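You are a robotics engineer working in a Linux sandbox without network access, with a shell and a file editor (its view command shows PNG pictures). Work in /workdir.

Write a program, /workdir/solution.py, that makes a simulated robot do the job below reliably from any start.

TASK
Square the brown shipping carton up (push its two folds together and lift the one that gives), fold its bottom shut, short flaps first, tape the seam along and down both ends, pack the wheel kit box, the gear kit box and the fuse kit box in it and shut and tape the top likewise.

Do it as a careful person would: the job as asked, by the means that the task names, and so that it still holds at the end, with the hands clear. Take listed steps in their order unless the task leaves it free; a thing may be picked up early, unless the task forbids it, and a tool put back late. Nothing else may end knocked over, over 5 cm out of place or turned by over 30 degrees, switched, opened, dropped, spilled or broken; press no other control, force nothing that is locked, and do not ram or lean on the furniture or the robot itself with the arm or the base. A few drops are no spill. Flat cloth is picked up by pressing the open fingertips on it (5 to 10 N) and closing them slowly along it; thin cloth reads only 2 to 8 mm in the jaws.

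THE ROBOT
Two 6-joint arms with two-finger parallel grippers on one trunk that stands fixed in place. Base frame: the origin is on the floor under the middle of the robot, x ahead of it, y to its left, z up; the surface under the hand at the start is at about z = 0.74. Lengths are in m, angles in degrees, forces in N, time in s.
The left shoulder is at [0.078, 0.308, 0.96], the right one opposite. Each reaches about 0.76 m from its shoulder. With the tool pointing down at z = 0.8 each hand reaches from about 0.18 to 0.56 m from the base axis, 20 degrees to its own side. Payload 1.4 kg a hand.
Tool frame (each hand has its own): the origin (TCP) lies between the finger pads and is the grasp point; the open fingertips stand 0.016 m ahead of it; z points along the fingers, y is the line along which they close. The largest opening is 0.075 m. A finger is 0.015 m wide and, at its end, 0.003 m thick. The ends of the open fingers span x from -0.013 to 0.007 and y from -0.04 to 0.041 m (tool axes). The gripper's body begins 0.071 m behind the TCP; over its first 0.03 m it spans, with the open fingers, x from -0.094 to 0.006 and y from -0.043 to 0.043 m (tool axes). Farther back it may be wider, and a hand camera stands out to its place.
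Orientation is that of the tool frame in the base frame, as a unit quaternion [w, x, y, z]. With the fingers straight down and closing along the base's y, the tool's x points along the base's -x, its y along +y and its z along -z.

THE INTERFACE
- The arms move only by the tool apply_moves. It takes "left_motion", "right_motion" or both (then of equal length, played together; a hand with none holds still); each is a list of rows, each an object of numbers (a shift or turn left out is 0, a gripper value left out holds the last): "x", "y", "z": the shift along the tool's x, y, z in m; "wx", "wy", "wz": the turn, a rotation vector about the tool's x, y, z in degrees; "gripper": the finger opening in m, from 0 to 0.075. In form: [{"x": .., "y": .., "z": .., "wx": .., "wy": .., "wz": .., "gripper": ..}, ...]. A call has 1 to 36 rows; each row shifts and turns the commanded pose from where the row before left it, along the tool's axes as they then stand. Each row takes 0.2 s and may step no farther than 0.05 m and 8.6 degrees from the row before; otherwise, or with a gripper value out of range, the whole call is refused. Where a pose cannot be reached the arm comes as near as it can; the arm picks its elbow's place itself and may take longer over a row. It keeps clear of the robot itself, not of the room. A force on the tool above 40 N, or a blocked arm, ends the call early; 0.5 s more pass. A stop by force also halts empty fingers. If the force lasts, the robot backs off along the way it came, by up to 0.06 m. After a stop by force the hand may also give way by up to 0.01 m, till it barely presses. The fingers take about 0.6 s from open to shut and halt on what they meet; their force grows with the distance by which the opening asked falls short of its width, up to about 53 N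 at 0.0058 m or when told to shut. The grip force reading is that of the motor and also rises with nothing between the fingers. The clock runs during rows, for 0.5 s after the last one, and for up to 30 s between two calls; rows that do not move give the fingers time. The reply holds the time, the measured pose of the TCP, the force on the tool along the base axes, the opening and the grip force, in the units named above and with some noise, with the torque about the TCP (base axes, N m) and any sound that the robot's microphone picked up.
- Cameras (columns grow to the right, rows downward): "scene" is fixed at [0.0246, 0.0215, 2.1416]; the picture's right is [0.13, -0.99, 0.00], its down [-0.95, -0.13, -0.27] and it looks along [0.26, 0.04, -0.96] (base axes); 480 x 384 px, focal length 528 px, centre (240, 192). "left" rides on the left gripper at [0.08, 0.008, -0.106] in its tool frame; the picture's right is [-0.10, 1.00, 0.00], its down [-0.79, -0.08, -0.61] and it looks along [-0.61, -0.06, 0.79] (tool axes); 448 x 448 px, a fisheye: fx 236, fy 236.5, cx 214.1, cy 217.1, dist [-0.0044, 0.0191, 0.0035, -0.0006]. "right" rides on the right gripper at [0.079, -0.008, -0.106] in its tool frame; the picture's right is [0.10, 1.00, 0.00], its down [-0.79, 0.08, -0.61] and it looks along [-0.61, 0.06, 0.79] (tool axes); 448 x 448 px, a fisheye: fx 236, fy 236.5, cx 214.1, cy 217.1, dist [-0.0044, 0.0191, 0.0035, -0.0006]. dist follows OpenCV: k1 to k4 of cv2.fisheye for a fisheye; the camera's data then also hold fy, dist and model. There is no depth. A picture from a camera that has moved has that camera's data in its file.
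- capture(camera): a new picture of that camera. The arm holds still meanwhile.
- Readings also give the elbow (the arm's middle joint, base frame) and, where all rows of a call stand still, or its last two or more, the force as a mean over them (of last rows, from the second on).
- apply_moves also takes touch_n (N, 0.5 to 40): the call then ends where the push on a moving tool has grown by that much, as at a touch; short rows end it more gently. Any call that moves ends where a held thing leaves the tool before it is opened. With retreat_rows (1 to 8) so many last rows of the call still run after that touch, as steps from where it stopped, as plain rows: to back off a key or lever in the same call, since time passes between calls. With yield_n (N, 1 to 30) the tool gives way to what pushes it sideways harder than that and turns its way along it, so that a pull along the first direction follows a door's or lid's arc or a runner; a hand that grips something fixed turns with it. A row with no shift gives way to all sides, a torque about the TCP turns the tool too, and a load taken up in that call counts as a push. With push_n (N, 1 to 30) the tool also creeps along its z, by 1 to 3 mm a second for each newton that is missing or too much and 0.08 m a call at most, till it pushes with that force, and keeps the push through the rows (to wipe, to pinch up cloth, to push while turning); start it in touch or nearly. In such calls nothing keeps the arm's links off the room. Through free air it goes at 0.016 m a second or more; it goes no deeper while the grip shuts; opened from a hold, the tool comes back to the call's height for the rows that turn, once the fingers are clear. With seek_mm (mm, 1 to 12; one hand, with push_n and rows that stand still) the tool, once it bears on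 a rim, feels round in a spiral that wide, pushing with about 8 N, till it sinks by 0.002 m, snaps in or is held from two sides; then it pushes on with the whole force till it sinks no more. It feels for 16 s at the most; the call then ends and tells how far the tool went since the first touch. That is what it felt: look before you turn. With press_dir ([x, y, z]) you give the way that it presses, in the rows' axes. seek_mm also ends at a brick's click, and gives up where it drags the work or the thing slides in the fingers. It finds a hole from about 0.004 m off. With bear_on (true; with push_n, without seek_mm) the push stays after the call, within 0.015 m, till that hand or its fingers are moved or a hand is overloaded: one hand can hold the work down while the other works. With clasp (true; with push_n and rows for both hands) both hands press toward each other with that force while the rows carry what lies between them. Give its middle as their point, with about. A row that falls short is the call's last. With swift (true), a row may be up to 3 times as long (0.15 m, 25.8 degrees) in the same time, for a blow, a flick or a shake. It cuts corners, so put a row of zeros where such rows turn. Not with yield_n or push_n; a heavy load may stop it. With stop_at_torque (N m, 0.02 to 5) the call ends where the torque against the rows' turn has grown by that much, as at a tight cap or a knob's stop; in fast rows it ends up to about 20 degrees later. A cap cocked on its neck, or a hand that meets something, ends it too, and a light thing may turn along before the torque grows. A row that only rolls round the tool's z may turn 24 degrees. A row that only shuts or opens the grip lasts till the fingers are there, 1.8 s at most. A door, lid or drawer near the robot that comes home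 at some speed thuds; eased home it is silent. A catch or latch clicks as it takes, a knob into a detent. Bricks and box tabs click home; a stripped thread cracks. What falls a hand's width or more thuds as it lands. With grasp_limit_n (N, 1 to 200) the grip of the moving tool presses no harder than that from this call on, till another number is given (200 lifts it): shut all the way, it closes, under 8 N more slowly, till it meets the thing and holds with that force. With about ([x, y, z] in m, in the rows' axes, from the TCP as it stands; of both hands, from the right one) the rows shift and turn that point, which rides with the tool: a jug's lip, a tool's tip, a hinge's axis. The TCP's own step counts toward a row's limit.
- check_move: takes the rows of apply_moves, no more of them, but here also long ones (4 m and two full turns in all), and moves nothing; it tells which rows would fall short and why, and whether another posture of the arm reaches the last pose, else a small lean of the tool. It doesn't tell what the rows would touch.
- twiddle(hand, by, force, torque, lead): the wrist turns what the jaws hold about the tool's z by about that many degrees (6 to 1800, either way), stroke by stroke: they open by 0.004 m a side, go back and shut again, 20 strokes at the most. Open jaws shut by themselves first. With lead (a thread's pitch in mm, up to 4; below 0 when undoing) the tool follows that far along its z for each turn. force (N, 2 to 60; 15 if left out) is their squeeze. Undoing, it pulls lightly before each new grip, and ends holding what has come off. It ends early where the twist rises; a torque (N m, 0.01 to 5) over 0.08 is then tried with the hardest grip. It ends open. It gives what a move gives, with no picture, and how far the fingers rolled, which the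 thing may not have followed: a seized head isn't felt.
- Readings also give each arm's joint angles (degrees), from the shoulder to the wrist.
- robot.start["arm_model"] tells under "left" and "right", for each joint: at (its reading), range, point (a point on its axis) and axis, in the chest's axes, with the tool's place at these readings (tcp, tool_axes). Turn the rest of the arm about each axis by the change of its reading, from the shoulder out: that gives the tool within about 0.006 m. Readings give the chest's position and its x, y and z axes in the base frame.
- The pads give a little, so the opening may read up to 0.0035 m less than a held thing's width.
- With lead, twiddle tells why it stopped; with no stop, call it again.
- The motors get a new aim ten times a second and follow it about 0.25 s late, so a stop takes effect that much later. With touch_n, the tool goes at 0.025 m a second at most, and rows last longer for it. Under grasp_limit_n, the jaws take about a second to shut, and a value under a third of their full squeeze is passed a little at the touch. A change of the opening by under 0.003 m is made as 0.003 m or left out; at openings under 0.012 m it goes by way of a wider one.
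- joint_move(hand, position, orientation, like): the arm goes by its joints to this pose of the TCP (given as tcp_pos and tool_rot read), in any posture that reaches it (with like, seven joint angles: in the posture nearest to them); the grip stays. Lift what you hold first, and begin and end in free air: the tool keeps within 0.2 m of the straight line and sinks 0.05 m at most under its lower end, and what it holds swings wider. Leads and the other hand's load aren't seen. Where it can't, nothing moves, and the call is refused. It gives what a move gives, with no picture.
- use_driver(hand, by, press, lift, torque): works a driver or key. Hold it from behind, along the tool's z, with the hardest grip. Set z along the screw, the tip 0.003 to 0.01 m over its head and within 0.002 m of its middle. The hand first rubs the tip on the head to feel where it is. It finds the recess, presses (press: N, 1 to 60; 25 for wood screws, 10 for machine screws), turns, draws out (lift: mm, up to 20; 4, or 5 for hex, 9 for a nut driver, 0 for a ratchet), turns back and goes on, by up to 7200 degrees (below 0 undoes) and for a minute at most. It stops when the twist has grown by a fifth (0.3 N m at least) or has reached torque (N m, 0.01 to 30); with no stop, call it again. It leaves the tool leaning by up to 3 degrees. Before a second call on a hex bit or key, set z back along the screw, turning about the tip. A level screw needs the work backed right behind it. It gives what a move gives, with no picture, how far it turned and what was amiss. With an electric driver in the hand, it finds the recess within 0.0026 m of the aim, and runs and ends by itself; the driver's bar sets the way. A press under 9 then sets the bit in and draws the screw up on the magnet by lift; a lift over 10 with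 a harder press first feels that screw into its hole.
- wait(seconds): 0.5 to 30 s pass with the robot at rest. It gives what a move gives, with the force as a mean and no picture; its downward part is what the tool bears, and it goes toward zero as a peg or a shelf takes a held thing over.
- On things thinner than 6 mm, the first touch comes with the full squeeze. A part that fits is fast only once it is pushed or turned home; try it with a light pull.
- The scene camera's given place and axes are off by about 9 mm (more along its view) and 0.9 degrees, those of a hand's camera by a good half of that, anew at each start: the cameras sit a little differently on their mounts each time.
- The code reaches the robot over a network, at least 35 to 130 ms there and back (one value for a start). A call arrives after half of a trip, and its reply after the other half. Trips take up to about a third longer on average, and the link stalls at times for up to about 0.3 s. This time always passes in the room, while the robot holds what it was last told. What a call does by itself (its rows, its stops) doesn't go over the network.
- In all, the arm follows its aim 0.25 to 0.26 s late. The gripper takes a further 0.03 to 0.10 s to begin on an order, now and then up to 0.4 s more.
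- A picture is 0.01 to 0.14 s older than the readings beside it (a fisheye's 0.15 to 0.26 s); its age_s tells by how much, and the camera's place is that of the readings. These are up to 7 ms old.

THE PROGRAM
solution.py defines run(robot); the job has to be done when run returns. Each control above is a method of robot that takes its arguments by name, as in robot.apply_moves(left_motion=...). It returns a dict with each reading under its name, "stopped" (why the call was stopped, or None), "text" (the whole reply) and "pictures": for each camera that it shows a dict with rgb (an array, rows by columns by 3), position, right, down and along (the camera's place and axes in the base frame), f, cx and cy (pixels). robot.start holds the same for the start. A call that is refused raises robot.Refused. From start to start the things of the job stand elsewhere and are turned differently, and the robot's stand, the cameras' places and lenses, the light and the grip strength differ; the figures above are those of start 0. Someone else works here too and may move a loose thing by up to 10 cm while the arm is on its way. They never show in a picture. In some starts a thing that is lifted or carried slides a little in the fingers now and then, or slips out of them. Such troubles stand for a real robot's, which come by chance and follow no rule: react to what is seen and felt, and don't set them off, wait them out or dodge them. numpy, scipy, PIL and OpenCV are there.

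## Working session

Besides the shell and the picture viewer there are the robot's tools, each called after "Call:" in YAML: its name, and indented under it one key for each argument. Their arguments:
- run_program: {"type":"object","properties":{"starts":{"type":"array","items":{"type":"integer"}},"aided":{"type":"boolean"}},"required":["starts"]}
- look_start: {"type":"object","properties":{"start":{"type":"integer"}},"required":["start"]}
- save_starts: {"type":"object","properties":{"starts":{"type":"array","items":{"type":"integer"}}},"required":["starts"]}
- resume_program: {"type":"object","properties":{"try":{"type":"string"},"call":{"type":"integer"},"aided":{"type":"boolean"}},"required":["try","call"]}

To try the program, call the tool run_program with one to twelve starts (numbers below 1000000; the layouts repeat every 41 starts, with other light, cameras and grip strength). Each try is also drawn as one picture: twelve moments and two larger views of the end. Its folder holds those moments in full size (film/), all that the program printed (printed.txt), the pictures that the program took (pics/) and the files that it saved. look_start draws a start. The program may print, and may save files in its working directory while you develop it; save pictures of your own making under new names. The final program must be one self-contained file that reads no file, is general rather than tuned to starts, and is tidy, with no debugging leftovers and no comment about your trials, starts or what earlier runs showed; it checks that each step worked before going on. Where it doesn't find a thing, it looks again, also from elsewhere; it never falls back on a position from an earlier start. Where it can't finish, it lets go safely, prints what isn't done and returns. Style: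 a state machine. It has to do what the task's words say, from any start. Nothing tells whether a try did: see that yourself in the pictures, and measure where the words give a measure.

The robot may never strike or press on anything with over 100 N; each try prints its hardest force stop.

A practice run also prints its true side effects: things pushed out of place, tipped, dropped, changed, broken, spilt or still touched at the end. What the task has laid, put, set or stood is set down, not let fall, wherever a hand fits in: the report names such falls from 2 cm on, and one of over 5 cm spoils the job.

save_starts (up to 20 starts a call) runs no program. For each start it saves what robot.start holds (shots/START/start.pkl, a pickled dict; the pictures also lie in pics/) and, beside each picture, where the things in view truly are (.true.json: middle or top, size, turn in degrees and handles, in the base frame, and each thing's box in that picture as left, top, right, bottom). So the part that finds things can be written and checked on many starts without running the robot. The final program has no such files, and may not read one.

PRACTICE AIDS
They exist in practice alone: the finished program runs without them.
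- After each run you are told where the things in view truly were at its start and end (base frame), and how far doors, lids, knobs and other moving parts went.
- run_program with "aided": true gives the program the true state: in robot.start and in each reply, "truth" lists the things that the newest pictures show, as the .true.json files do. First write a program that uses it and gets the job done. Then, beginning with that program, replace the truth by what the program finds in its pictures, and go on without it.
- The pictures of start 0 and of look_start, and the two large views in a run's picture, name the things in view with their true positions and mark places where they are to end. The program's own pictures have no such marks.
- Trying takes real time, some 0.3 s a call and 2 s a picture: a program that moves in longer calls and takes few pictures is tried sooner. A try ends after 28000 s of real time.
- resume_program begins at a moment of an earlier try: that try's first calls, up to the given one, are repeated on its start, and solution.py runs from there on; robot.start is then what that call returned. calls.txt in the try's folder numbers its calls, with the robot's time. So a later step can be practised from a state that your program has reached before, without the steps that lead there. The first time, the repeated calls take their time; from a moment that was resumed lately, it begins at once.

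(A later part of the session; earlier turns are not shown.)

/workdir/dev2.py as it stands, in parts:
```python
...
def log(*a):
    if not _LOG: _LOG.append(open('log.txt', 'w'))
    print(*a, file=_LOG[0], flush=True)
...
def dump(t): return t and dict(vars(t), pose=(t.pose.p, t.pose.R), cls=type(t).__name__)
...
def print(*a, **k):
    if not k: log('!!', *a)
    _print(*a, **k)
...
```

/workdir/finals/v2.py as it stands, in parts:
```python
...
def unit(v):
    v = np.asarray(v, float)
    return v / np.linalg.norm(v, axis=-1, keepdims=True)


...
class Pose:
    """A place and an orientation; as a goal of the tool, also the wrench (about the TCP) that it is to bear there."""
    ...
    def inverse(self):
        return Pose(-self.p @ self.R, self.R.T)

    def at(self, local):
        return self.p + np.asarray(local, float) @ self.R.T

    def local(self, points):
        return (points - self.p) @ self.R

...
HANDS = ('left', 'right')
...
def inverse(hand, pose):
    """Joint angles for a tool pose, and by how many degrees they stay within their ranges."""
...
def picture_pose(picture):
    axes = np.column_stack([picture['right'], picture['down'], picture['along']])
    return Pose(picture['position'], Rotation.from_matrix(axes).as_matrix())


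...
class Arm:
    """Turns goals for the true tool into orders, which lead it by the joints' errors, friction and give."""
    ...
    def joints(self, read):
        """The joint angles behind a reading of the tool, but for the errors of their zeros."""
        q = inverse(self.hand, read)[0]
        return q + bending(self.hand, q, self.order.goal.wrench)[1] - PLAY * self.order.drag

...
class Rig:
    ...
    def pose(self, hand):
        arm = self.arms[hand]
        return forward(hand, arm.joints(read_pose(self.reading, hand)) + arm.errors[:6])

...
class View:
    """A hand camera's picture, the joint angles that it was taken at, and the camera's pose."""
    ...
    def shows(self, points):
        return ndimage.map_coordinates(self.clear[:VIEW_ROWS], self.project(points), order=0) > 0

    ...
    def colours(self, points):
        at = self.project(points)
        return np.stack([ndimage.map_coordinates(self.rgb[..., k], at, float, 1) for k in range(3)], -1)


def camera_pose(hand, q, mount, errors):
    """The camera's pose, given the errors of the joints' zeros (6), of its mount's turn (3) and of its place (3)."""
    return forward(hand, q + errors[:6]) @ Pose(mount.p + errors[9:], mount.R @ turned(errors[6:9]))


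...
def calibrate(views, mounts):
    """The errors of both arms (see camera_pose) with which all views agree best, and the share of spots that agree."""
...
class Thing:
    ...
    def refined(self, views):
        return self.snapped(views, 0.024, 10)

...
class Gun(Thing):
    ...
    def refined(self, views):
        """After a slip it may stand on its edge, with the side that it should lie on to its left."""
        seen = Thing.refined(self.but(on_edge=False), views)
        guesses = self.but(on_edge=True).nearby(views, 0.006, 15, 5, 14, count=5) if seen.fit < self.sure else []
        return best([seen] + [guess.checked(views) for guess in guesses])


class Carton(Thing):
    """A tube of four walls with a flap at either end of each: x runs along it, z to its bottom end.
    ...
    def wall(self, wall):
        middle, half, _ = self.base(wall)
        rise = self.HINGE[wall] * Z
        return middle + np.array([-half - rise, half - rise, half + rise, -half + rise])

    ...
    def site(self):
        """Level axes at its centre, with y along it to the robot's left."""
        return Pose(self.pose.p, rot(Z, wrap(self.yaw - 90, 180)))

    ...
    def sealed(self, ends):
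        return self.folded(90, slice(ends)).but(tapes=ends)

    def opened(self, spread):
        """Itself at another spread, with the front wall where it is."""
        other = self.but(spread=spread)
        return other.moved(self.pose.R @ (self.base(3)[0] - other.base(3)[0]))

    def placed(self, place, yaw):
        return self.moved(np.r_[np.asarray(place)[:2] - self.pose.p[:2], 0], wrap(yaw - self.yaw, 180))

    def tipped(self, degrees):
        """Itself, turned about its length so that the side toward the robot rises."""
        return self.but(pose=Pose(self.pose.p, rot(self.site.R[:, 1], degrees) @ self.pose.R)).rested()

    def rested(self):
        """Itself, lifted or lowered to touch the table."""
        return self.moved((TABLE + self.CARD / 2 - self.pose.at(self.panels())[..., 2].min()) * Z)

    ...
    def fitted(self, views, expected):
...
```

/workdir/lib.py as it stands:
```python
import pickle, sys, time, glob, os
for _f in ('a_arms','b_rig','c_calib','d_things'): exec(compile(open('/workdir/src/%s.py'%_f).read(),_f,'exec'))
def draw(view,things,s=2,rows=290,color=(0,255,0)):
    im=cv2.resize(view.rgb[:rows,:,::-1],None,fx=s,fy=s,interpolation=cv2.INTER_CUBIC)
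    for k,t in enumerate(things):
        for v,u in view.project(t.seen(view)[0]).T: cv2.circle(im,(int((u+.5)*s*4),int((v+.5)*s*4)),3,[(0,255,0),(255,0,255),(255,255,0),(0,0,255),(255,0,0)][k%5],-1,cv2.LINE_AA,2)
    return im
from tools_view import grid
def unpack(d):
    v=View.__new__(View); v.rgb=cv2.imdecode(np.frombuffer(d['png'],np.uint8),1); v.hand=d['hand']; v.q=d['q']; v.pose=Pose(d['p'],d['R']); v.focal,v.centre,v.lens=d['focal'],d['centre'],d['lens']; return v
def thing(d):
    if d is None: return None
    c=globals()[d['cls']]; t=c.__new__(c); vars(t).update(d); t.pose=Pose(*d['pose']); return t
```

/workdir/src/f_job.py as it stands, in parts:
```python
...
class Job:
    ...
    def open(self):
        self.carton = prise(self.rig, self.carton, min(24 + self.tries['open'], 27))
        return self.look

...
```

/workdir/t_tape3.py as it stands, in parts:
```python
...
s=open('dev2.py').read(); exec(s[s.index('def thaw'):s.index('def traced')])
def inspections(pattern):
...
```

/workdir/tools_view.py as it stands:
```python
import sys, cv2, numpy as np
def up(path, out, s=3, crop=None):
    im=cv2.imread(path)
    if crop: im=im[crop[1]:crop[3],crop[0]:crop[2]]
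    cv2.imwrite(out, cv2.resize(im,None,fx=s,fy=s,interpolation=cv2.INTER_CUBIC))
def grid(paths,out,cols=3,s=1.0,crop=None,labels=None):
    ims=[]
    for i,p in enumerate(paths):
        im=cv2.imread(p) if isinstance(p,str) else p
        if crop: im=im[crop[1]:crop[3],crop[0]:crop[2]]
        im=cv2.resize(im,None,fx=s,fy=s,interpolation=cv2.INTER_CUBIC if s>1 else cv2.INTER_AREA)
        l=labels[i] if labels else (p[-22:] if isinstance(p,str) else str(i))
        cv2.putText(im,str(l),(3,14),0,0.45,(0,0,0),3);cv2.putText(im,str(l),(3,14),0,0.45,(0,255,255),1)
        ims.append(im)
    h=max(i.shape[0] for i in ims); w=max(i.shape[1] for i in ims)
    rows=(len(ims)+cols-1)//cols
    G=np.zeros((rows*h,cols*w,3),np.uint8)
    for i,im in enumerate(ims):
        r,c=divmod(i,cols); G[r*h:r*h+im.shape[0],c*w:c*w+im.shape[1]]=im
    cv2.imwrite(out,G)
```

```bash
cd /workdir; cat > rl.sh <<'E'
#!/bin/bash
# rl.sh RUN : roller lines with the rips before them
for d in runs/$1*; do echo $d $(grep '^== tape' $d/log.txt | tr '\n' ' '); awk '/slip/{print} />> /{h=h" "$3} /trail|tape:/{if($4=="r"){F=$0; sub(/.* F/,"F",F); sub(/ g[0-9]+$/,"",F)}} /roller key/{sub(/ *roller key /,""); print $0, F, h; h=""} /tape \[/{print}' $d/log.txt | sed -n "${2:-1,99}p"; done
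E
chmod +x rl.sh; ./rl.sh 078 '1p;7,20p;25,30'
```

```text
runs/078_start158 == tape #135 t303
   slip [1 1 2]
true [-10 -91 75] est [-12 -90 63] axis [-2 0] car [4 1 -1] 0 F[8 -4 0] ff[0 0 -4] 
true [-8 -90 67] est [-6 -92 62] axis [-3 0] car [4 1 -1] 0 F[3 -4 9] ff[1 -1 2]  rip
true [-5 -84 67] est [-5 -86 61] axis [0 0] car [4 1 -1] 0 F[5 -3 8] ff[1 -1 4] 
true [-6 -49 65] est [-8 -51 59] axis [2 0] car [4 1 -1] 0 F[4 -1 6] ff[0 0 4]  rrip
true [-4 4 64] est [-9 -1 60] axis [0 0] car [2 1 -1] -0 F[3 1 5] ff[0 0 4]  rrip
true [-10 39 64] est [-12 34 61] axis [1 1] car [1 1 -1] -0 F[2 -1 6] ff[0 0 4]  rrip
true [-14 77 64] est [-17 72 62] axis [1 2] car [1 0 -1] -0 F[0 -6 4] ff[0 0 4]  rip
true [-8 117 63] est [-14 110 62] axis [-1 1] car [1 0 -1] -0 F[1 -4 2] ff[0 0 3] 
true [0 147 39] est [-3 141 37] axis [-3 1] car [1 0 -1] -0 F[2 -6 -6] ff[0 0 -1] 
true [-7 141 54] est [-6 137 51] axis [-1 1] car [1 0 -1] -0 F[1 -7 -6] ff[0 0 -4] 
true [-4 139 30] est [-7 133 29] axis [-2 1] car [1 0 -1] -0 F[-2 2 -2] ff[0 0 -4] 
true [-10 132 32] est [-8 122 29] axis [3 2] car [7 -8 -1] 4 F[-4 9 -5] ff[-4 4 -4]  rip
true [-6 129 -6] est [-8 120 -9] axis [4 1] car [7 -8 -1] 4 F[-3 6 -4] ff[-4 4 -4]  rip
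true [-5 130 -6] est [-9 120 -10] axis [4 1] car [7 -8 -1] 4 F[-5 4 -7] ff[-3 4 -4] 
runs/078_start161 == tape #140 t328
   slip [-1 2 1]
true [-17 -93 69] est [-10 -92 62] axis [-8 2] car [3 0 -1] 0 F[8 -3 1] ff[0 0 -4] 
true [-3 -95 67] est [-1 -98 64] axis [-1 1] car [3 0 -1] 0 F[5 -4 10] ff[1 -1 2]  rip
true [1 -85 67] est [0 -88 63] axis [1 0] car [3 0 -1] 0 F[4 -3 7] ff[1 -1 4] 
true [-3 -51 65] est [-2 -54 62] axis [0 1] car [3 0 -1] 0 F[4 -1 6] ff[0 0 4]  rrip
true [0 -1 64] est [-3 -5 62] axis [1 0] car [0 0 -1] 0 F[4 2 5] ff[0 0 4]  rrip
true [-2 39 64] est [-6 35 64] axis [1 0] car [0 0 -1] 0 F[2 -1 7] ff[0 0 4]  rrip
true [-11 74 65] est [-13 70 65] axis [1 2] car [0 0 -1] 0 F[1 -6 3] ff[0 0 4]  rip
true [-8 112 64] est [-10 108 65] axis [1 2] car [0 0 -1] 0 F[2 -6 2] ff[0 0 3]  rip
true [-4 131 46] est [-8 128 46] axis [-1 2] car [0 0 -1] 0 F[1 -6 -6] ff[0 0 -1] 
true [-5 135 54] est [-6 134 52] axis [0 2] car [0 0 -1] 0 F[1 -7 -6] ff[0 0 -4] 
true [-2 136 32] est [-7 131 31] axis [0 1] car [0 0 -1] 0 F[-2 0 -1] ff[0 0 -4] 
true [-5 131 30] est [-7 122 28] axis [4 2] car [5 -8 -1] 4 F[-3 10 -5] ff[-4 4 -4]  rip
true [-2 129 -8] est [-6 118 -8] axis [4 2] car [5 -8 -1] 4 F[-6 5 -2] ff[-4 4 -4]  rip
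true [-4 129 -11] est [-7 118 -11] axis [4 2] car [5 -8 -1] 4 F[-4 3 -7] ff[-3 4 -4] 
runs/078_start163 == tape #135 t304
   slip [0 1 5]
true [-14 -94 68] est [-12 -92 62] axis [-3 2] car [3 0 -1] 0 F[9 -2 2] ff[0 0 -4] 
true [-9 -96 67] est [-5 -97 64] axis [-2 1] car [3 0 -1] 0 F[5 -4 8] ff[1 -1 2]  rip
true [-4 -87 67] est [-2 -88 64] axis [-1 1] car [3 0 -1] 0 F[6 -3 8] ff[1 -1 4] 
true [-6 -53 65] est [-4 -54 63] axis [0 1] car [3 0 -1] 0 F[5 -1 6] ff[0 0 4]  rrip
true [-5 0 64] est [-7 -3 62] axis [0 1] car [1 0 -1] 0 F[4 1 6] ff[0 0 4]  rrip
true [-7 37 65] est [-8 34 64] axis [0 1] car [1 0 -1] 0 F[1 -1 7] ff[0 0 4]  rrip
true [-12 74 65] est [-13 72 66] axis [1 1] car [1 0 -1] 0 F[1 -5 4] ff[0 0 4]  rip
true [-13 111 66] est [-13 108 67] axis [0 2] car [1 0 -1] 0 F[1 -6 2] ff[0 0 3] 
true [-7 134 45] est [-9 131 46] axis [-2 2] car [1 0 -1] 0 F[1 -7 -5] ff[0 0 -1] 
true [-10 135 56] est [-10 133 55] axis [-1 2] car [1 0 -1] 0 F[0 -7 -5] ff[0 0 -4] 
true [-6 135 33] est [-9 131 33] axis [0 1] car [1 0 -1] 0 F[-2 0 -2] ff[0 0 -4] 
true [-10 131 31] est [-10 122 29] axis [4 2] car [8 -9 -1] 5 F[-4 11 -5] ff[-4 4 -4]  snap,
true [-7 128 -6] est [-9 118 -8] axis [4 2] car [8 -8 -1] 5 F[-6 6 -1] ff[-4 4 -4]  rip
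true [-6 128 -11] est [-9 118 -11] axis [4 2] car [8 -8 -1] 5 F[-4 4 -9] ff[-3 4 -4] 
runs/078_start176 == tape #134 t308
   slip [0 1 1]
true [-10 -91 72] est [-11 -93 62] axis [-3 1] car [1 -2 -1] 0 F[8 -2 2] ff[0 0 -4] 
true [-8 -90 67] est [-7 -95 61] axis [-2 1] car [1 -2 -1] 0 F[3 -3 9] ff[1 -1 2]  rip
true [-1 -82 66] est [-3 -86 61] axis [0 0] car [1 -2 -1] 0 F[5 -2 6] ff[1 -1 4]  rip
true [0 -49 65] est [-4 -54 60] axis [2 0] car [1 -2 -1] 0 F[6 0 6] ff[0 0 4]  rip
true [-1 4 64] est [-7 -2 60] axis [1 0] car [-2 -2 -1] 0 F[2 -1 6] ff[0 0 4]  rrip
true [-3 39 64] est [-9 33 61] axis [0 1] car [-2 -2 -1] 0 F[1 -2 7] ff[0 0 4]  rrip
true [-9 78 64] est [-15 70 64] axis [1 2] car [-2 -2 -1] 0 F[0 -6 3] ff[0 0 4]  rrip
true [8 141 30] est [-3 130 36] axis [-3 1] car [-2 -2 -1] 0 F[0 -2 -4] ff[0 0 3]  rip
true [3 144 39] est [-4 137 37] axis [-2 2] car [-2 -2 -1] 0 F[1 -8 -6] ff[0 0 -1] 
true [-4 136 56] est [-11 129 53] axis [-1 3] car [-2 -2 -1] 0 F[0 -8 -5] ff[0 0 -4] 
true [4 141 33] est [-7 131 32] axis [-2 1] car [-2 -2 -1] 0 F[-2 2 -2] ff[0 0 -4] 
true [-5 131 32] est [-11 118 28] axis [3 3] car [3 -11 -1] 4 F[-4 11 -6] ff[-4 5 -4]  rip
true [-2 129 -6] est [-9 116 -8] axis [3 2] car [3 -11 -1] 4 F[-5 8 -3] ff[-4 5 -4]  rip
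true [-2 129 -13] est [-10 116 -14] axis [4 2] car [3 -11 -1] 4 F[-4 6 -7] ff[-3 4 -4] 
```

```bash
cd /workdir; ./rl.sh 078 '3,6' ; python3 - <<'E'
import glob,re,collections,numpy as np
G=collections.defaultdict(list)
for d in sorted(glob.glob('runs/07[0-8]*')):
    try: L=open(d+'/log.txt').read().split('\n')
    except: continue
    for l in L:
        m=re.match(r'\s+roller (\S+) true \[(.*?)\] est \[(.*?)\]',l)
        if m:
            t,e=(np.array(m[k].split(),float) for k in (2,3))
            key=('far wall' if t[1]<-112 and t[2]<55 else 'near wall' if t[1]>120 and t[2]<45 else 'near edge' if t[1]>120 else 'top %+.0f'%(round(t[1]/40)*40))
            G[key].append((t[0],e[0],d[-3:]))
for k,v in sorted(G.items()):
    a=np.array([x[:2] for x in v]); print('%-10s n=%d true %.1f sd %.1f [%d..%d] est %.1f sd %.1f  diff sd %.1f'%(k,len(a),a[:,0].mean(),a[:,0].std(),a[:,0].min(),a[:,0].max(),a[:,1].mean(),a[:,1].std(),(a[:,0]-a[:,1]).std()))
print(' '.join('%s:%d'%(x[2],x[0]) for x in G['top +80']))
print(' '.join('%s:%d'%(x[2],x[0]) for x in G['near wall']))
print(' '.join('%s:%d'%(x[2],x[0]) for x in G['top -120']))
E
```

```text
runs/078_start158 == tape #135 t303
true [-5 -126 -5] est [-6 -136 -11] axis [3 1] car [4 1 -1] 0 F[7 -7 -2] ff[4 -4 -4] 
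true [-5 -126 44] est [-5 -136 38] axis [3 1] car [4 1 -1] 0 F[-1 -4 -8] ff[4 -4 -4]  rrip
true [-7 -119 58] est [-8 -120 50] axis [2 1] car [4 1 -1] 0 F[-5 3 -8] ff[2 -2 -4] 
true [-7 -107 74] est [-11 -106 64] axis [-1 0] car [4 1 -1] 0 F[7 -4 1] ff[0 0 -4] 
runs/078_start161 == tape #140 t328
true [-5 -126 -11] est [-6 -136 -15] axis [2 2] car [3 0 -1] 0 F[7 -7 0] ff[4 -4 -4] 
true [-6 -126 38] est [-6 -136 34] axis [2 2] car [3 0 -1] 0 F[-1 -3 -9] ff[4 -4 -4]  rrip
true [-7 -120 54] est [-6 -123 48] axis [1 2] car [3 0 -1] 0 F[-5 2 -8] ff[2 -2 -4] 
true [-8 -110 69] est [-7 -110 62] axis [-3 1] car [3 0 -1] 0 F[9 -3 1] ff[0 0 -4] 
runs/078_start163 == tape #135 t304
true [-10 -127 -12] est [-8 -135 -15] axis [1 2] car [3 0 -1] 0 F[6 -7 -1] ff[4 -4 -4] 
true [-8 -127 36] est [-7 -135 33] axis [2 2] car [3 0 -1] 0 F[-2 -3 -10] ff[4 -4 -4]  rrip
true [-9 -122 55] est [-8 -122 51] axis [1 2] car [3 0 -1] 0 F[-7 3 -9] ff[2 -2 -4] 
true [-12 -113 67] est [-10 -110 61] axis [-4 1] car [3 0 -1] 0 F[9 -3 1] ff[0 0 -4] 
runs/078_start176 == tape #134 t308
true [-4 -126 -7] est [-8 -136 -14] axis [1 1] car [1 -2 -1] 0 F[5 -6 -2] ff[3 -4 -4] 
true [-3 -126 37] est [-6 -136 30] axis [2 1] car [1 -2 -1] 0 F[4 -6 -9] ff[3 -4 -4]  rrip
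true [-5 -119 56] est [-7 -123 48] axis [1 1] car [1 -2 -1] 0 F[-3 0 -9] ff[2 -2 -4] 
true [-2 -111 74] est [-6 -113 64] axis [0 0] car [1 -2 -1] 0 F[7 -3 0] ff[0 0 -4] 
far wall   n=20 true -20.8 sd 25.5 [-88..-1] est -21.3 sd 21.7  diff sd 5.5
near edge  n=6 true -6.2 sd 2.1 [-10..-4] est -8.3 sd 1.9  diff sd 2.7
near wall  n=55 true -2.2 sd 3.8 [-10..8] est -8.4 sd 2.1  diff sd 3.7
top +0     n=9 true -33.3 sd 53.1 [-136..0] est -15.7 sd 12.1  diff sd 41.4
top +120   n=3 true -9.7 sd 2.4 [-13..-8] est -12.3 sd 1.7  diff sd 2.5
top +40    n=4 true -5.5 sd 3.2 [-10..-2] est -8.8 sd 2.2  diff sd 1.9
top +80    n=28 true -8.2 sd 3.1 [-14..-1] est -14.1 sd 2.1  diff sd 3.1
top -120   n=34 true -2.7 sd 5.1 [-12..11] est -8.8 sd 2.2  diff sd 5.2
top -200   n=5 true -56.4 sd 10.2 [-72..-40] est -34.4 sd 10.7  diff sd 1.7
top -280   n=5 true -56.4 sd 20.6 [-86..-32] est -28.2 sd 17.6  diff sd 8.0
top -320   n=3 true -60.7 sd 8.2 [-71..-51] est -39.7 sd 6.6  diff sd 11.4
top -360   n=6 true -85.3 sd 37.8 [-124..-23] est -59.7 sd 31.3  diff sd 11.5
top -40    n=31 true -5.9 sd 13.9 [-50..8] est -10.4 sd 13.4  diff sd 2.9
top -400   n=5 true -46.8 sd 81.4 [-172..33] est -57.6 sd 32.1  diff sd 59.5
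top -440   n=2 true -134.0 sd 15.0 [-149..-119] est -114.0 sd 1.0  diff sd 14.0
top -80    n=14 true -7.0 sd 4.8 [-17..1] est -6.7 sd 4.0  diff sd 3.4
t64:-9 102:-10 102:-9 121:-8 121:-8 121:-8 142:-10 142:-10 t64:-10 t64:-6 t80:-1 t80:-8 t83:-8 t86:-10 t86:-8 t87:-8 t87:-4 t93:-1 t93:-10 t95:-8 t95:-10 t99:-2 t99:-6 t91:-13 158:-14 161:-11 163:-12 176:-9
t64:1 102:-6 102:-4 121:-2 121:-3 121:-1 142:-5 142:-4 t64:-3 t64:-1 t80:8 t80:-2 t83:3 t86:-4 t86:-2 t87:-2 t87:4 t93:2 t93:-1 t95:-1 t95:-3 t99:5 t99:-3 t91:-1 158:0 158:-4 158:-10 158:-6 158:-5 158:-5 158:-4 158:-4 161:-2 161:-5 161:-2 161:-4 161:-2 161:0 161:0 163:-6 163:-10 163:-7 163:-6 163:-7 163:-6 163:-6 176:8 176:3 176:4 176:-5 176:-2 176:-2 176:-1 176:0 176:1
t64:-2 102:-5 102:-3 121:-9 121:-4 121:-4 142:-3 142:-8 t64:-3 t64:5 t80:4 t80:-4 t83:0 t86:-6 t86:7 t87:-2 t87:4 t93:11 t93:-5 t95:5 t95:-3 t99:-10 t99:3 t99:-3 t99:-2 t99:0 t99:-4 158:-7 158:-7 161:-8 163:-9 163:-12 176:-5 176:-2
```

```bash
cd /workdir; export OMP_NUM_THREADS=1; cat data.py | head -20; cat > mkinsp.py <<'E'
"""collect (name, carton, inspection views) of unaided runs into insp_RUN.pkl"""
import sys,glob,pickle,json,os,multiprocessing
for _f in sorted(glob.glob('src/?_*.py')): exec(compile(open(_f).read(),_f,'exec'))
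def load(p):
    j=json.load(open(p[:-3]+'json')); return dict(j,rgb=cv2.imread(p)[...,::-1].copy())
def one(d):
    A=sorted(glob.glob(d+'/pics/*.png'),key=lambda p:int(p.split('/')[-1].split('_')[0])); P=[p for p in A if not p.split('/')[-1].startswith('000')]
    C=[l.split()[-1] for l in open(d+'/calls.txt')]; idx=[i for i,c in enumerate(C) if c=='capture']
    start=pickle.load(open('shots/%s/start.pkl'%d.split('start')[1],'rb')); arms={h:Arm(h,start) for h in HANDS}
    def view(p):
        hand=p.split('_')[-1][:-4]; arm=arms[hand]; pic=load(p); v=View(pic,hand,arm.joints(picture_pose(pic)@arm.mount.inverse())); v.pose=camera_pose(hand,v.q,arm.mount,arm.errors); return v
    E,_=calibrate([view(p) for p in P[:16]],{h:a.mount for h,a in arms.items()})
    for h in HANDS: arms[h].errors=E[h]
    out=[]; W=[i for i,c in enumerate(C) if c=='wait']; g=int(np.argmax(np.diff(W)))
    for k in range(2,len(P)-1):
        if 'left' in P[k] and 'right' in P[k+1] and idx[k+1]-idx[k]==2 and idx[k-1]-idx[k-2]==1:
            top=len(W)>8 and idx[k]>W[g+1]
            c=Carton().opened(90)
            for _ in range(3 if top else 1): c=c.tipped(90)
            c=c.sealed(1+top).placed((0.45,-0.15),130).rested(); L=[view(p) for p in P[k-2:k]]
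            c=c.refined(L,15); c=c.refined(L).sealed(1+top).rested()
            V=[view(p) for p in P[k:k+2]]
            out.append(('%s#%d'%(d.split('start')[1],idx[k]),vars(c)|dict(pose=(c.pose.p,c.pose.R)),[dict(vars(v),pose=(v.pose.p,v.pose.R)) for v in V]))
    return out
if __name__=='__main__':
    for r in sys.argv[1:]:
        pickle.dump(sum(multiprocessing.Pool(2).map(one,sorted(glob.glob('runs/%s*'%r))),[]),open('insp_%s.pkl'%r,'wb'))
E
ls shots | tr '\n' ' '; ls runs/077_start158/pics | head -8; cat runs/077_start158/pics/000_left.json
```

```text
"""all carton looks with truth"""
exec(open('/workdir/lib.py').read())
def looks(pattern='0*',cls='Carton'):
    out=[]
    for f in sorted(glob.glob('/workdir/runs/%s/looks.pkl'%pattern)):
        last=None
        for l in pickle.load(open(f,'rb')):
            if l['prior']['cls']!=cls or not l['true']: continue
            t=thing(l['true'])
            if l['how']=='refined' and l['views']: out.append(dict(name='%s#%d'%(f.split('/')[-2].replace('_start','s'),l['n']),packed=l['views'],prior=thing(l['prior']),true=t,last=last,seen=thing(l['seen'])))
            last=t
    return out
def views(l): return [unpack(v) for v in l['packed']]
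def level(t):
    R=rot(Z,t.yaw-90)@rot(Y,90*t.turns)@Carton().pose.R
    return t.but(pose=Pose(t.pose.p,R)).rested() if t.spread>10 else t.but(pose=Pose([*t.pose.p[:2],TABLE+0.0065],R))
def f0(v): return '['+' '.join('%d'%round(a) for a in v)+']'
def tell(t): return 'y%.0f t%d sp%.0f '%(t.yaw,t.turns,t.spread)+''.join(f0(f) if np.abs(f).max()>4 else '-' for f in t.flaps)
0 1 10 11 12 13 14 15 16 17 18 19 2 20 21 22 23 24 25 26 27 28 29 3 30 31 32 33 34 35 36 37 38 39 4 40 41 42 43 5 6 7 8 82 83 9 000_left.json
000_left.png
000_right.json
000_right.png
000_scene.json
000_scene.png
002_left.json
002_left.png
{"position": [0.2142, 0.1671, 1.1101], "right": [0.1029, 0.9947, 0.0047], "down": [0.7808, -0.0836, 0.6192], "along": [0.6163, -0.06, -0.7852], "f": 236.0, "cx": 214.1, "cy": 217.1, "fy": 236.5, "dist": [-0.0044, 0.0191, 0.0035, -0.0006], "model": "fisheye", "age_s": 0.2}
```

Call:
save_starts:
  starts: [158,159,161,162,163,172,174,176,179,185,191,197]

```text
shots/158: start.pkl, pics/000_scene.true.json, pics/000_right.true.json, pics/000_left.true.json
shots/159: start.pkl, pics/000_scene.true.json, pics/000_right.true.json, pics/000_left.true.json
shots/161: start.pkl, pics/000_scene.true.json, pics/000_right.true.json, pics/000_left.true.json
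shots/162: start.pkl, pics/000_scene.true.json, pics/000_right.true.json, pics/000_left.true.json
shots/163: start.pkl, pics/000_scene.true.json, pics/000_right.true.json, pics/000_left.true.json
shots/172: start.pkl, pics/000_scene.true.json, pics/000_right.true.json, pics/000_left.true.json
shots/174: start.pkl, pics/000_scene.true.json, pics/000_right.true.json, pics/000_left.true.json
shots/176: start.pkl, pics/000_scene.true.json, pics/000_right.true.json, pics/000_left.true.json
shots/179: start.pkl, pics/000_scene.true.json, pics/000_right.true.json, pics/000_left.true.json
shots/185: start.pkl, pics/000_scene.true.json, pics/000_right.true.json, pics/000_left.true.json
shots/191: start.pkl, pics/000_scene.true.json, pics/000_right.true.json, pics/000_left.true.json
shots/197: start.pkl, pics/000_scene.true.json, pics/000_right.true.json, pics/000_left.true.json
```

Call:
save_starts:
  starts: [123,126,138,141,145,147,149,150,152,153,154,157]

```text
shots/123: start.pkl, pics/000_scene.true.json, pics/000_right.true.json, pics/000_left.true.json
shots/126: start.pkl, pics/000_scene.true.json, pics/000_right.true.json, pics/000_left.true.json
shots/138: start.pkl, pics/000_scene.true.json, pics/000_right.true.json, pics/000_left.true.json
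shots/141: start.pkl, pics/000_scene.true.json, pics/000_right.true.json, pics/000_left.true.json
shots/145: start.pkl, pics/000_scene.true.json, pics/000_right.true.json, pics/000_left.true.json
shots/147: start.pkl, pics/000_scene.true.json, pics/000_right.true.json, pics/000_left.true.json
shots/149: start.pkl, pics/000_scene.true.json, pics/000_right.true.json, pics/000_left.true.json
shots/150: start.pkl, pics/000_scene.true.json, pics/000_right.true.json, pics/000_left.true.json
shots/152: start.pkl, pics/000_scene.true.json, pics/000_right.true.json, pics/000_left.true.json
shots/153: start.pkl, pics/000_scene.true.json, pics/000_right.true.json, pics/000_left.true.json
shots/154: start.pkl, pics/000_scene.true.json, pics/000_right.true.json, pics/000_left.true.json
shots/157: start.pkl, pics/000_scene.true.json, pics/000_right.true.json, pics/000_left.true.json
```

```bash
cd /workdir; export OMP_NUM_THREADS=1; time python3 mkinsp.py 077 076; ls -la insp_*
```

```text
-rw-r--r-- 1 agent agent 27729637 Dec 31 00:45 insp_076.pkl
-rw-r--r-- 1 agent agent 31346401 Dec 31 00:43 insp_077.pkl
real	3m45.641s
user	7m3.290s
sys	0m4.179s
```

```bash
cd /workdir; export OMP_NUM_THREADS=1; cat > mkinsp2.py <<'E'
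"""add the dev inspections, fit the carton per view -> insp_all.pkl"""
import sys; sys.argv=['x']
exec(open('t_tape3.py').read().split("if __name__")[0])
def mk(v):
    o=View.__new__(View); vars(o).update({k:x for k,x in v.items() if k not in('edges','clear')}); o.pose=Pose(*v['pose']); return o
ALL=[]
for r in ('077','076'):
    for name,c,V in pickle.load(open('insp_%s.pkl'%r,'rb')):
        o=Carton(); vars(o).update(c); o.pose=Pose(*c['pose']); ALL.append((name,o,[mk(v) for v in V]))
ALL+=list(inspections('07[1-8]*'))
def one(a):
    name,c,V=a; F=[c.fitted([v],c) for v in V]; d=lambda t:vars(t)|dict(pose=(t.pose.p,t.pose.R))
    return name,d(c),[d(f) for f in F],[{k:x for k,x in d(v).items() if k not in('edges','clear')} for v in V]
import multiprocessing
def job(i): return one(ALL[i])
pickle.dump(multiprocessing.Pool(2).map(job,range(len(ALL))),open('insp_all.pkl','wb')); print(len(ALL))
E
python3 mkinsp2.py; cat > insp_lib.py <<'E'
import sys,glob,pickle
from tools_view import grid
for _f in sorted(glob.glob('src/?_*.py')): exec(compile(open(_f).read(),_f,'exec'))
def mk(cls,v):
    o=cls.__new__(cls); vars(o).update(v); o.pose=Pose(*v['pose']); return o
ALL=[(n,mk(Carton,c),[mk(Carton,f) for f in F],[mk(View,v) for v in V]) for n,c,F,V in pickle.load(open('insp_all.pkl','rb'))]
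E
cat > t_strip.py <<'E'
exec(open('insp_lib.py').read())
ims=[];lab=[]
a,b=int(sys.argv[1]),int(sys.argv[2])
for n,c,F,V in ALL[a:b]:
    rows=[]
    for f,v in zip(F,V):
        y=np.arange(-0.125,0.1251,0.001); x=np.arange(-0.04,0.0401,0.001)
        pts=np.stack(np.broadcast_arrays(x[:,None],y[None],0.054),-1)
        im=v.colours(f.site.at(pts))[...,::-1].clip(0,255).astype(np.uint8).copy(); im[~v.shows(f.site.at(pts))]//=3
        for k in (15,235): im[:8,k]=(0,255,0); im[-8:,k]=(0,255,0)
        rows.append(im)
    ims.append(np.vstack(rows)); lab.append(n)
grid(ims,'v/a.png',6,labels=lab)
E
python3 t_strip.py 0 36
```

```text
82
```

View /workdir/v/a.png

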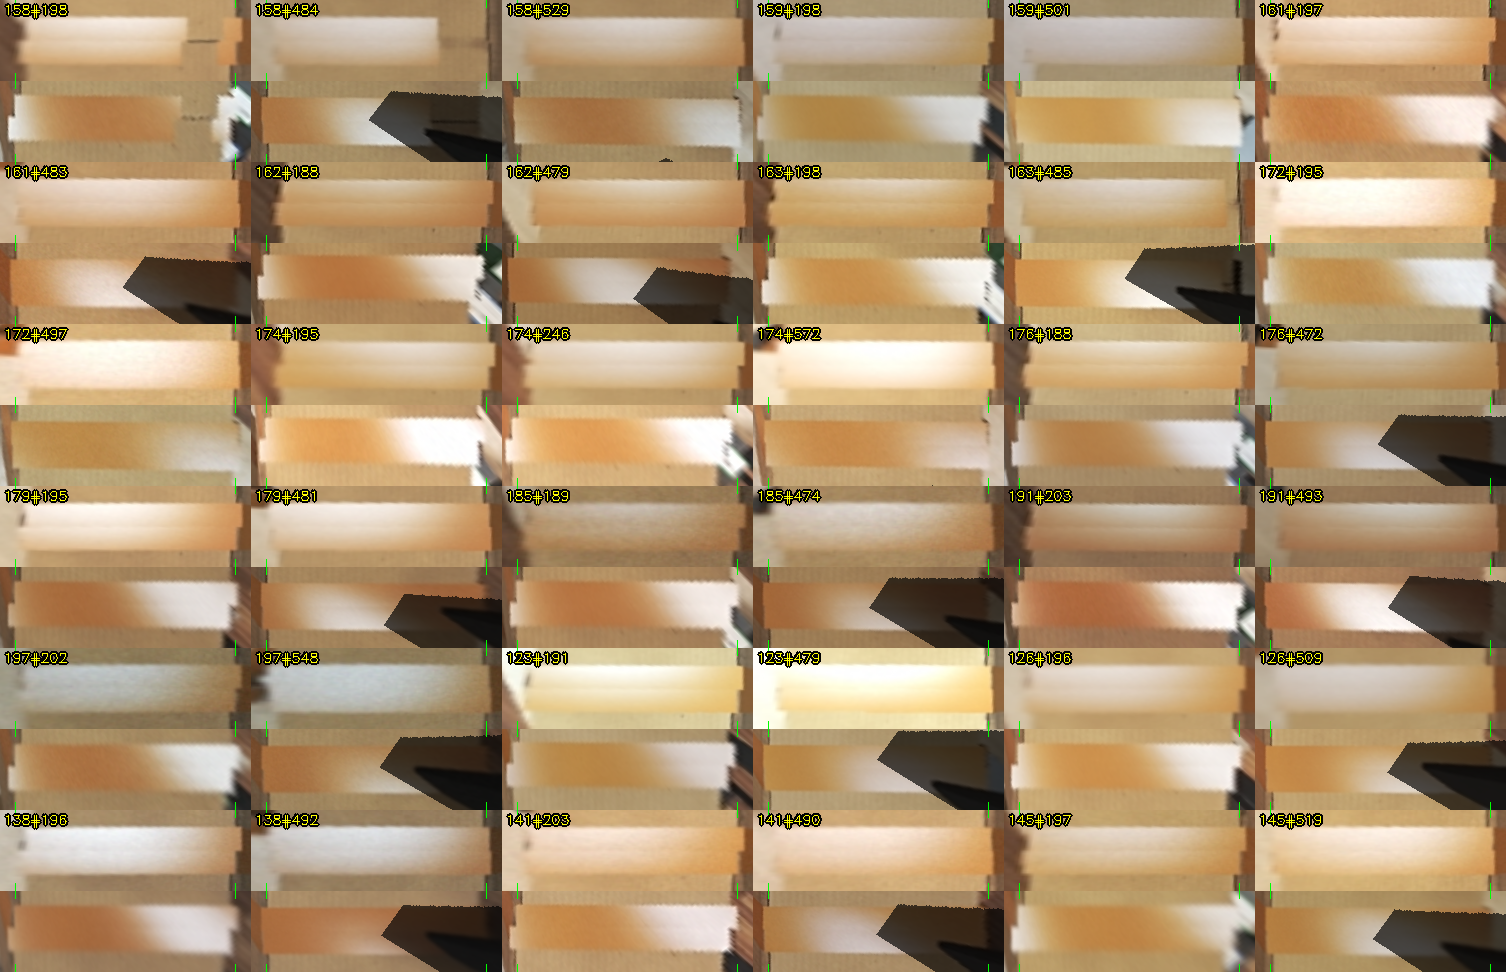

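```bash
cd /workdir; export OMP_NUM_THREADS=1; cat > t_strip2.py <<'E'
exec(open('insp_lib.py').read())
Ys=np.linspace(-0.104,0.104,27); XS=np.array([-0.017,-0.01,0.01,0.017,-0.046,-0.036,0.036,0.046])
R=[]
for n,c,F,V in ALL:
    top=[];wall=[]
    for f,v,side in zip(F,V,(1,-1)):
        for y in np.linspace(0,0.104,14):
            P=f.site.at((0,side*y,0.054)+np.outer(XS,X))
            if not v.shows(P).all(): top.append((9,side*y)); continue
            L=np.log(v.colours(P)+5).reshape(2,2,2,3).mean(2); top.append((np.linalg.norm(L[0]-L[1],axis=1).max(),side*y))
        for z in (0.042,0.034,0.026,0.018):
            P=f.site.at((0,side*0.113,z)+np.outer(XS,X))
            if not v.shows(P).all() or unit(f.site.local(v.pose.p)-(0,side*0.113,z))[1]*side<0.08: wall.append((9,side*z)); continue
            L=np.log(v.colours(P)+5); wall.append((np.median((L[:4]-np.median(L[4:],0))@(X-Z)),side*z))
    R.append((n,sorted(top),sorted(wall)))
for n,t,w in sorted(R,key=lambda r:r[1][0])[:22]: print('%-14s'%n,' '.join('%.2f@%d'%(a,1000*b) for a,b in t[:5]),'unseen',sum(a==9 for a,b in t))
print()
for n,t,w in sorted(R,key=lambda r:r[2][0])[:22]: print('%-14s'%n,' '.join('%.2f@%d'%(a,1000*b) for a,b in w[:4]),'unseen',sum(a==9 for a,b in w))
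print('unseen top',[(n,[round(b,3) for a,b in t if a==9]) for n,t,w in R if t[-1][0]==9]); print('unseen wall',[(n,[b for a,b in w if a==9]) for n,t,w in R if w[-1][0]==9])
E
python3 t_strip2.py; python3 t_strip.py 36 82
```

```text
078s163#228    0.02@96 0.03@80 0.06@88 0.16@-80 0.23@0 unseen 0
071s99#566     0.03@-80 0.04@-88 0.07@64 0.10@72 0.11@96 unseen 3
158#198        0.03@80 0.04@72 0.06@64 0.07@88 0.15@96 unseen 0
078s158#228    0.04@80 0.04@88 0.05@72 0.10@64 0.12@-88 unseen 0
158#484        0.04@104 0.04@96 0.06@80 0.07@72 0.08@88 unseen 1
071s99#203     0.05@-32 0.05@-24 0.06@0 0.06@-8 0.07@-16 unseen 0
163#485        0.05@104 0.09@-48 0.16@-40 0.18@-56 0.20@96 unseen 1
071s99#684     0.05@64 0.06@96 0.07@80 0.08@72 0.11@88 unseen 3
071s99#628     0.06@72 0.06@96 0.07@80 0.09@64 0.11@88 unseen 3
071s80#197     0.08@-88 0.20@-96 0.25@-80 0.28@104 0.33@0 unseen 0
126#509        0.09@-32 0.16@-40 0.18@88 0.21@-24 0.21@96 unseen 0
174#195        0.09@-96 0.14@0 0.20@-104 0.21@-88 0.24@-8 unseen 0
174#246        0.09@-96 0.20@-104 0.24@-88 0.27@0 0.32@96 unseen 0
154#469        0.10@-56 0.15@-48 0.21@104 0.24@96 0.24@-64 unseen 0
073s83#205     0.10@-88 0.15@72 0.16@80 0.17@-80 0.22@64 unseen 0
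145#519        0.10@-48 0.14@-56 0.20@104 0.22@-40 0.27@96 unseen 1
162#188        0.10@-88 0.15@72 0.15@80 0.18@88 0.21@96 unseen 0
123#479        0.10@-40 0.12@-32 0.20@-48 0.25@72 0.27@-24 unseen 1
153#492        0.11@-72 0.18@-64 0.22@96 0.22@104 0.23@-80 unseen 0
172#195        0.11@96 0.18@-96 0.21@-88 0.24@88 0.31@80 unseen 0
176#472        0.11@-64 0.16@-56 0.22@-72 0.24@80 0.28@72 unseen 0
071s102#545    0.11@-40 0.14@-48 0.18@96 0.20@-56 0.23@88 unseen 0

071s80#197     -0.17@-42 0.26@-34 0.31@-18 0.41@-26 unseen 0
071s121#196    -0.07@-42 0.31@-34 0.34@-18 0.35@-26 unseen 0
123#191        -0.06@-42 0.34@-18 0.46@-26 0.46@18 unseen 0
075s83#205     -0.06@-42 0.24@-34 0.28@-26 0.28@-18 unseen 0
174#246        -0.05@-42 0.16@-18 0.29@-26 0.39@-34 unseen 0
078s158#228    -0.02@-42 0.27@-26 0.27@-18 0.29@-34 unseen 0
162#188        -0.02@-42 0.31@-18 0.31@-26 0.33@-34 unseen 0
159#198        -0.02@-42 0.26@-18 0.35@-26 0.35@-34 unseen 0
071s99#203     -0.01@42 0.00@18 0.00@26 0.01@34 unseen 0
073s83#205     -0.01@-42 0.26@-34 0.27@-26 0.31@-18 unseen 0
071s99#628     -0.01@42 -0.01@18 -0.01@34 0.01@26 unseen 0
071s99#684     -0.01@18 -0.01@42 -0.00@26 0.00@34 unseen 0
071s99#566     -0.01@26 -0.00@34 0.00@18 0.00@42 unseen 0
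158#484        -0.01@34 -0.00@42 0.23@26 0.40@-26 unseen 0
071s83#205     0.01@-42 0.25@-34 0.25@-18 0.27@-26 unseen 0
150#202        0.03@-42 0.25@-18 0.29@-26 0.36@-34 unseen 0
071s87#196     0.03@-42 0.26@-34 0.26@-26 0.29@-18 unseen 0
071s102#225    0.06@-42 0.24@-26 0.24@-18 0.25@-34 unseen 0
154#195        0.07@-42 0.26@-18 0.28@-26 0.38@-34 unseen 0
071s93#197     0.09@-42 0.23@-34 0.24@-18 0.25@-26 unseen 0
126#196        0.09@-42 0.24@-18 0.26@-26 0.37@-34 unseen 0
145#197        0.10@-42 0.25@-18 0.26@-26 0.30@-34 unseen 0
unseen top [('158#484', [np.float64(-0.0)]), ('163#485', [np.float64(-0.0)]), ('185#474', [np.float64(-0.0)]), ('123#479', [np.float64(-0.0)]), ('145#519', [np.float64(-0.0)]), ('149#438', [np.float64(-0.008), np.float64(-0.0)]), ('071s121#483', [np.float64(-0.0)]), ('071s99#566', [np.float64(-0.016), np.float64(-0.008), np.float64(-0.0)]), ('071s99#628', [np.float64(-0.016), np.float64(-0.008), np.float64(-0.0)]), ('071s99#684', [np.float64(-0.016), np.float64(-0.008), np.float64(-0.0)])]
unseen wall [('174#195', [-0.042, -0.034, -0.026, -0.018])]
```

View /workdir/v/a.png

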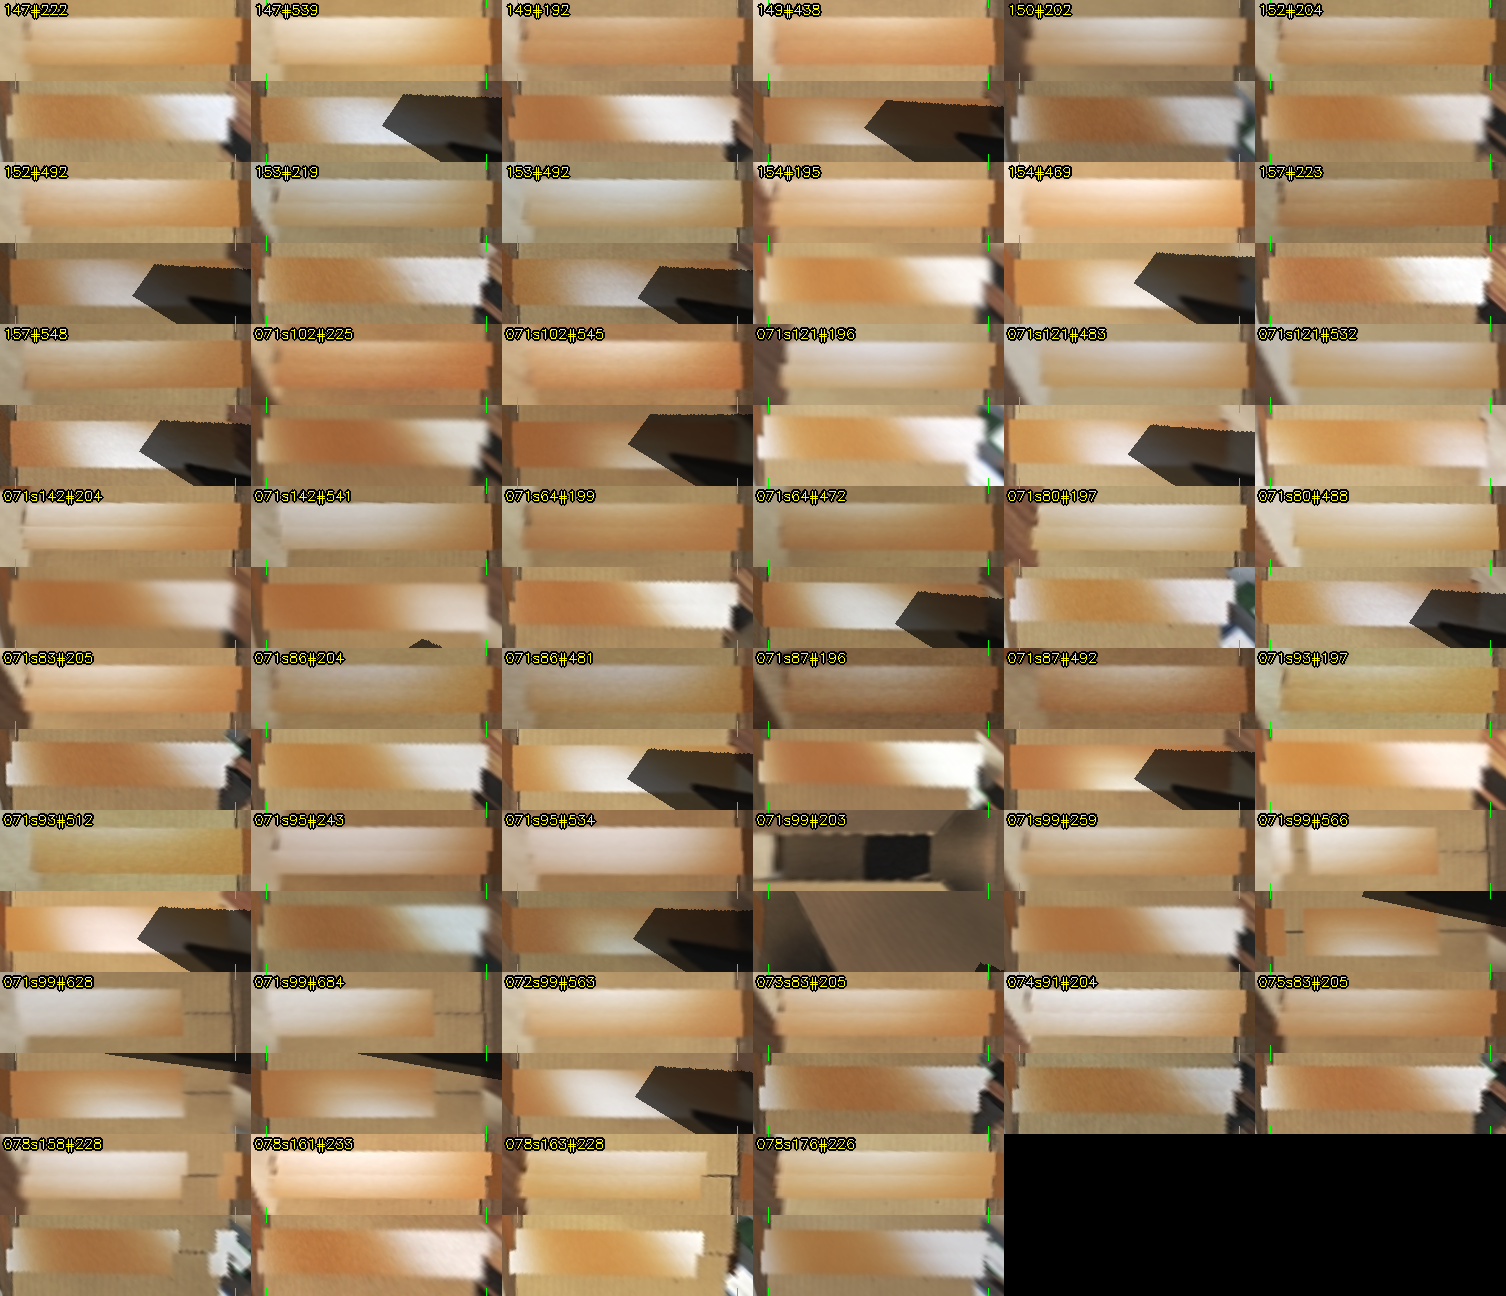

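```bash
cd /workdir; export OMP_NUM_THREADS=1; cat > t_strip3.py <<'E'
exec(open('insp_lib.py').read())
BAD='078s163#228 071s99#566 158#198 078s158#228 158#484 071s99#203 163#485 071s99#684 071s99#628'.split()
def score(F,V,XS,lim,mode):
    C=collections.defaultdict(list)
    for f,v,side in zip(F,V,(1,-1)):
        for y in np.linspace(-0.104,0.104,27):
            P=f.site.at((0,y,0.054)+np.outer(XS,X))
            if side*y<lim or not v.shows(P).all(): continue
            L=np.log(v.colours(P)+5)
            if mode==0: L=L.reshape(2,2,2,3).mean(2); c=np.linalg.norm(L[0]-L[1],axis=1).max()
            if mode==1: c=np.median(np.linalg.norm(L[:4]-np.median(L[4:],0),axis=1))
            if mode==2: c=np.linalg.norm(L[:4]-np.median(L[4:],0),axis=1).mean()
            if mode==3: c=np.linalg.norm(L[:4]-np.median(L[4:],0),axis=1).max()
            C[round(y*1000)].append(c)
    return min((max(c),y) for y,c in C.items())
for XS in ([-0.017,-0.01,0.01,0.017,-0.046,-0.036,0.036,0.046],[-0.015,-0.008,0.008,0.015,-0.055,-0.045,0.045,0.055]):
  for lim in (-0.06,-0.09,-0.1):
    for mode in range(4):
        S={n:score(F,V,XS,lim,mode) for n,c,F,V in ALL}
        print(XS[0],lim,mode,'bad',' '.join('%.3f'%s[0] for s in sorted(S[n] for n in BAD)[-4:]),'good',' '.join('%.3f@%d'%s for s in sorted(S[n] for n in S if n not in BAD)[:5]))
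E
python3 t_strip3.py
```

```text
-0.017 -0.06 0 bad 0.051 0.052 0.056 0.337 good 0.080@-88 0.091@-96 0.093@-96 0.100@-88 0.104@-88
-0.017 -0.06 1 bad 0.032 0.035 0.039 0.159 good 0.073@-96 0.079@-88 0.080@-96 0.088@-88 0.090@-80
-0.017 -0.06 2 bad 0.035 0.039 0.050 0.142 good 0.071@-96 0.072@-96 0.088@-88 0.091@-88 0.096@-80
-0.017 -0.06 3 bad 0.053 0.061 0.100 0.224 good 0.102@-96 0.103@-96 0.118@-88 0.125@-72 0.133@-80
-0.017 -0.09 0 bad 0.052 0.056 0.069 0.337 good 0.091@-96 0.093@-96 0.108@96 0.119@104 0.123@-96
-0.017 -0.09 1 bad 0.032 0.039 0.069 0.159 good 0.073@-96 0.080@-96 0.097@-104 0.104@-96 0.105@-104
-0.017 -0.09 2 bad 0.035 0.050 0.063 0.142 good 0.071@-96 0.072@-96 0.105@-96 0.106@-96 0.114@-104
-0.017 -0.09 3 bad 0.066 0.095 0.100 0.224 good 0.102@-96 0.103@-96 0.137@-96 0.139@-96 0.145@-104
-0.017 -0.1 0 bad 0.053 0.056 0.069 0.341 good 0.119@104 0.140@-96 0.141@-104 0.150@-104 0.152@96
-0.017 -0.1 1 bad 0.033 0.039 0.069 0.159 good 0.097@-104 0.105@-104 0.120@-104 0.124@104 0.127@-104
-0.017 -0.1 2 bad 0.035 0.050 0.063 0.142 good 0.110@-104 0.114@-104 0.116@-104 0.120@-104 0.126@104
-0.017 -0.1 3 bad 0.066 0.095 0.100 0.224 good 0.145@-104 0.153@-104 0.155@-104 0.159@-104 0.159@104
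-0.015 -0.06 0 bad 0.076 0.083 0.096 0.336 good 0.071@-88 0.089@-96 0.095@-96 0.103@-64 0.105@80
-0.015 -0.06 1 bad 0.038 0.038 0.046 0.089 good 0.069@-88 0.077@-96 0.081@-96 0.087@-80 0.088@-88
-0.015 -0.06 2 bad 0.041 0.043 0.058 0.117 good 0.068@-88 0.076@-96 0.079@-96 0.092@-88 0.095@-80
-0.015 -0.06 3 bad 0.059 0.073 0.111 0.231 good 0.088@-88 0.090@-96 0.091@-96 0.113@96 0.121@-80
-0.015 -0.09 0 bad 0.088 0.096 0.127 0.336 good 0.089@-96 0.095@-96 0.113@104 0.123@96 0.129@96
-0.015 -0.09 1 bad 0.046 0.049 0.076 0.119 good 0.077@-96 0.081@-96 0.095@96 0.097@-104 0.106@-96
-0.015 -0.09 2 bad 0.054 0.058 0.076 0.117 good 0.076@-96 0.079@-96 0.098@96 0.108@-104 0.108@-96
-0.015 -0.09 3 bad 0.099 0.111 0.120 0.231 good 0.090@-96 0.091@-96 0.113@96 0.127@-96 0.130@104
-0.015 -0.1 0 bad 0.088 0.096 0.143 0.336 good 0.113@104 0.135@88 0.135@96 0.141@88 0.146@104
-0.015 -0.1 1 bad 0.049 0.058 0.097 0.119 good 0.097@-104 0.107@-104 0.113@104 0.118@-96 0.120@88
-0.015 -0.1 2 bad 0.058 0.058 0.092 0.117 good 0.108@-104 0.114@104 0.118@-104 0.119@-104 0.125@-96
-0.015 -0.1 3 bad 0.099 0.111 0.120 0.231 good 0.130@104 0.156@-104 0.158@-104 0.158@-104 0.161@-96
```

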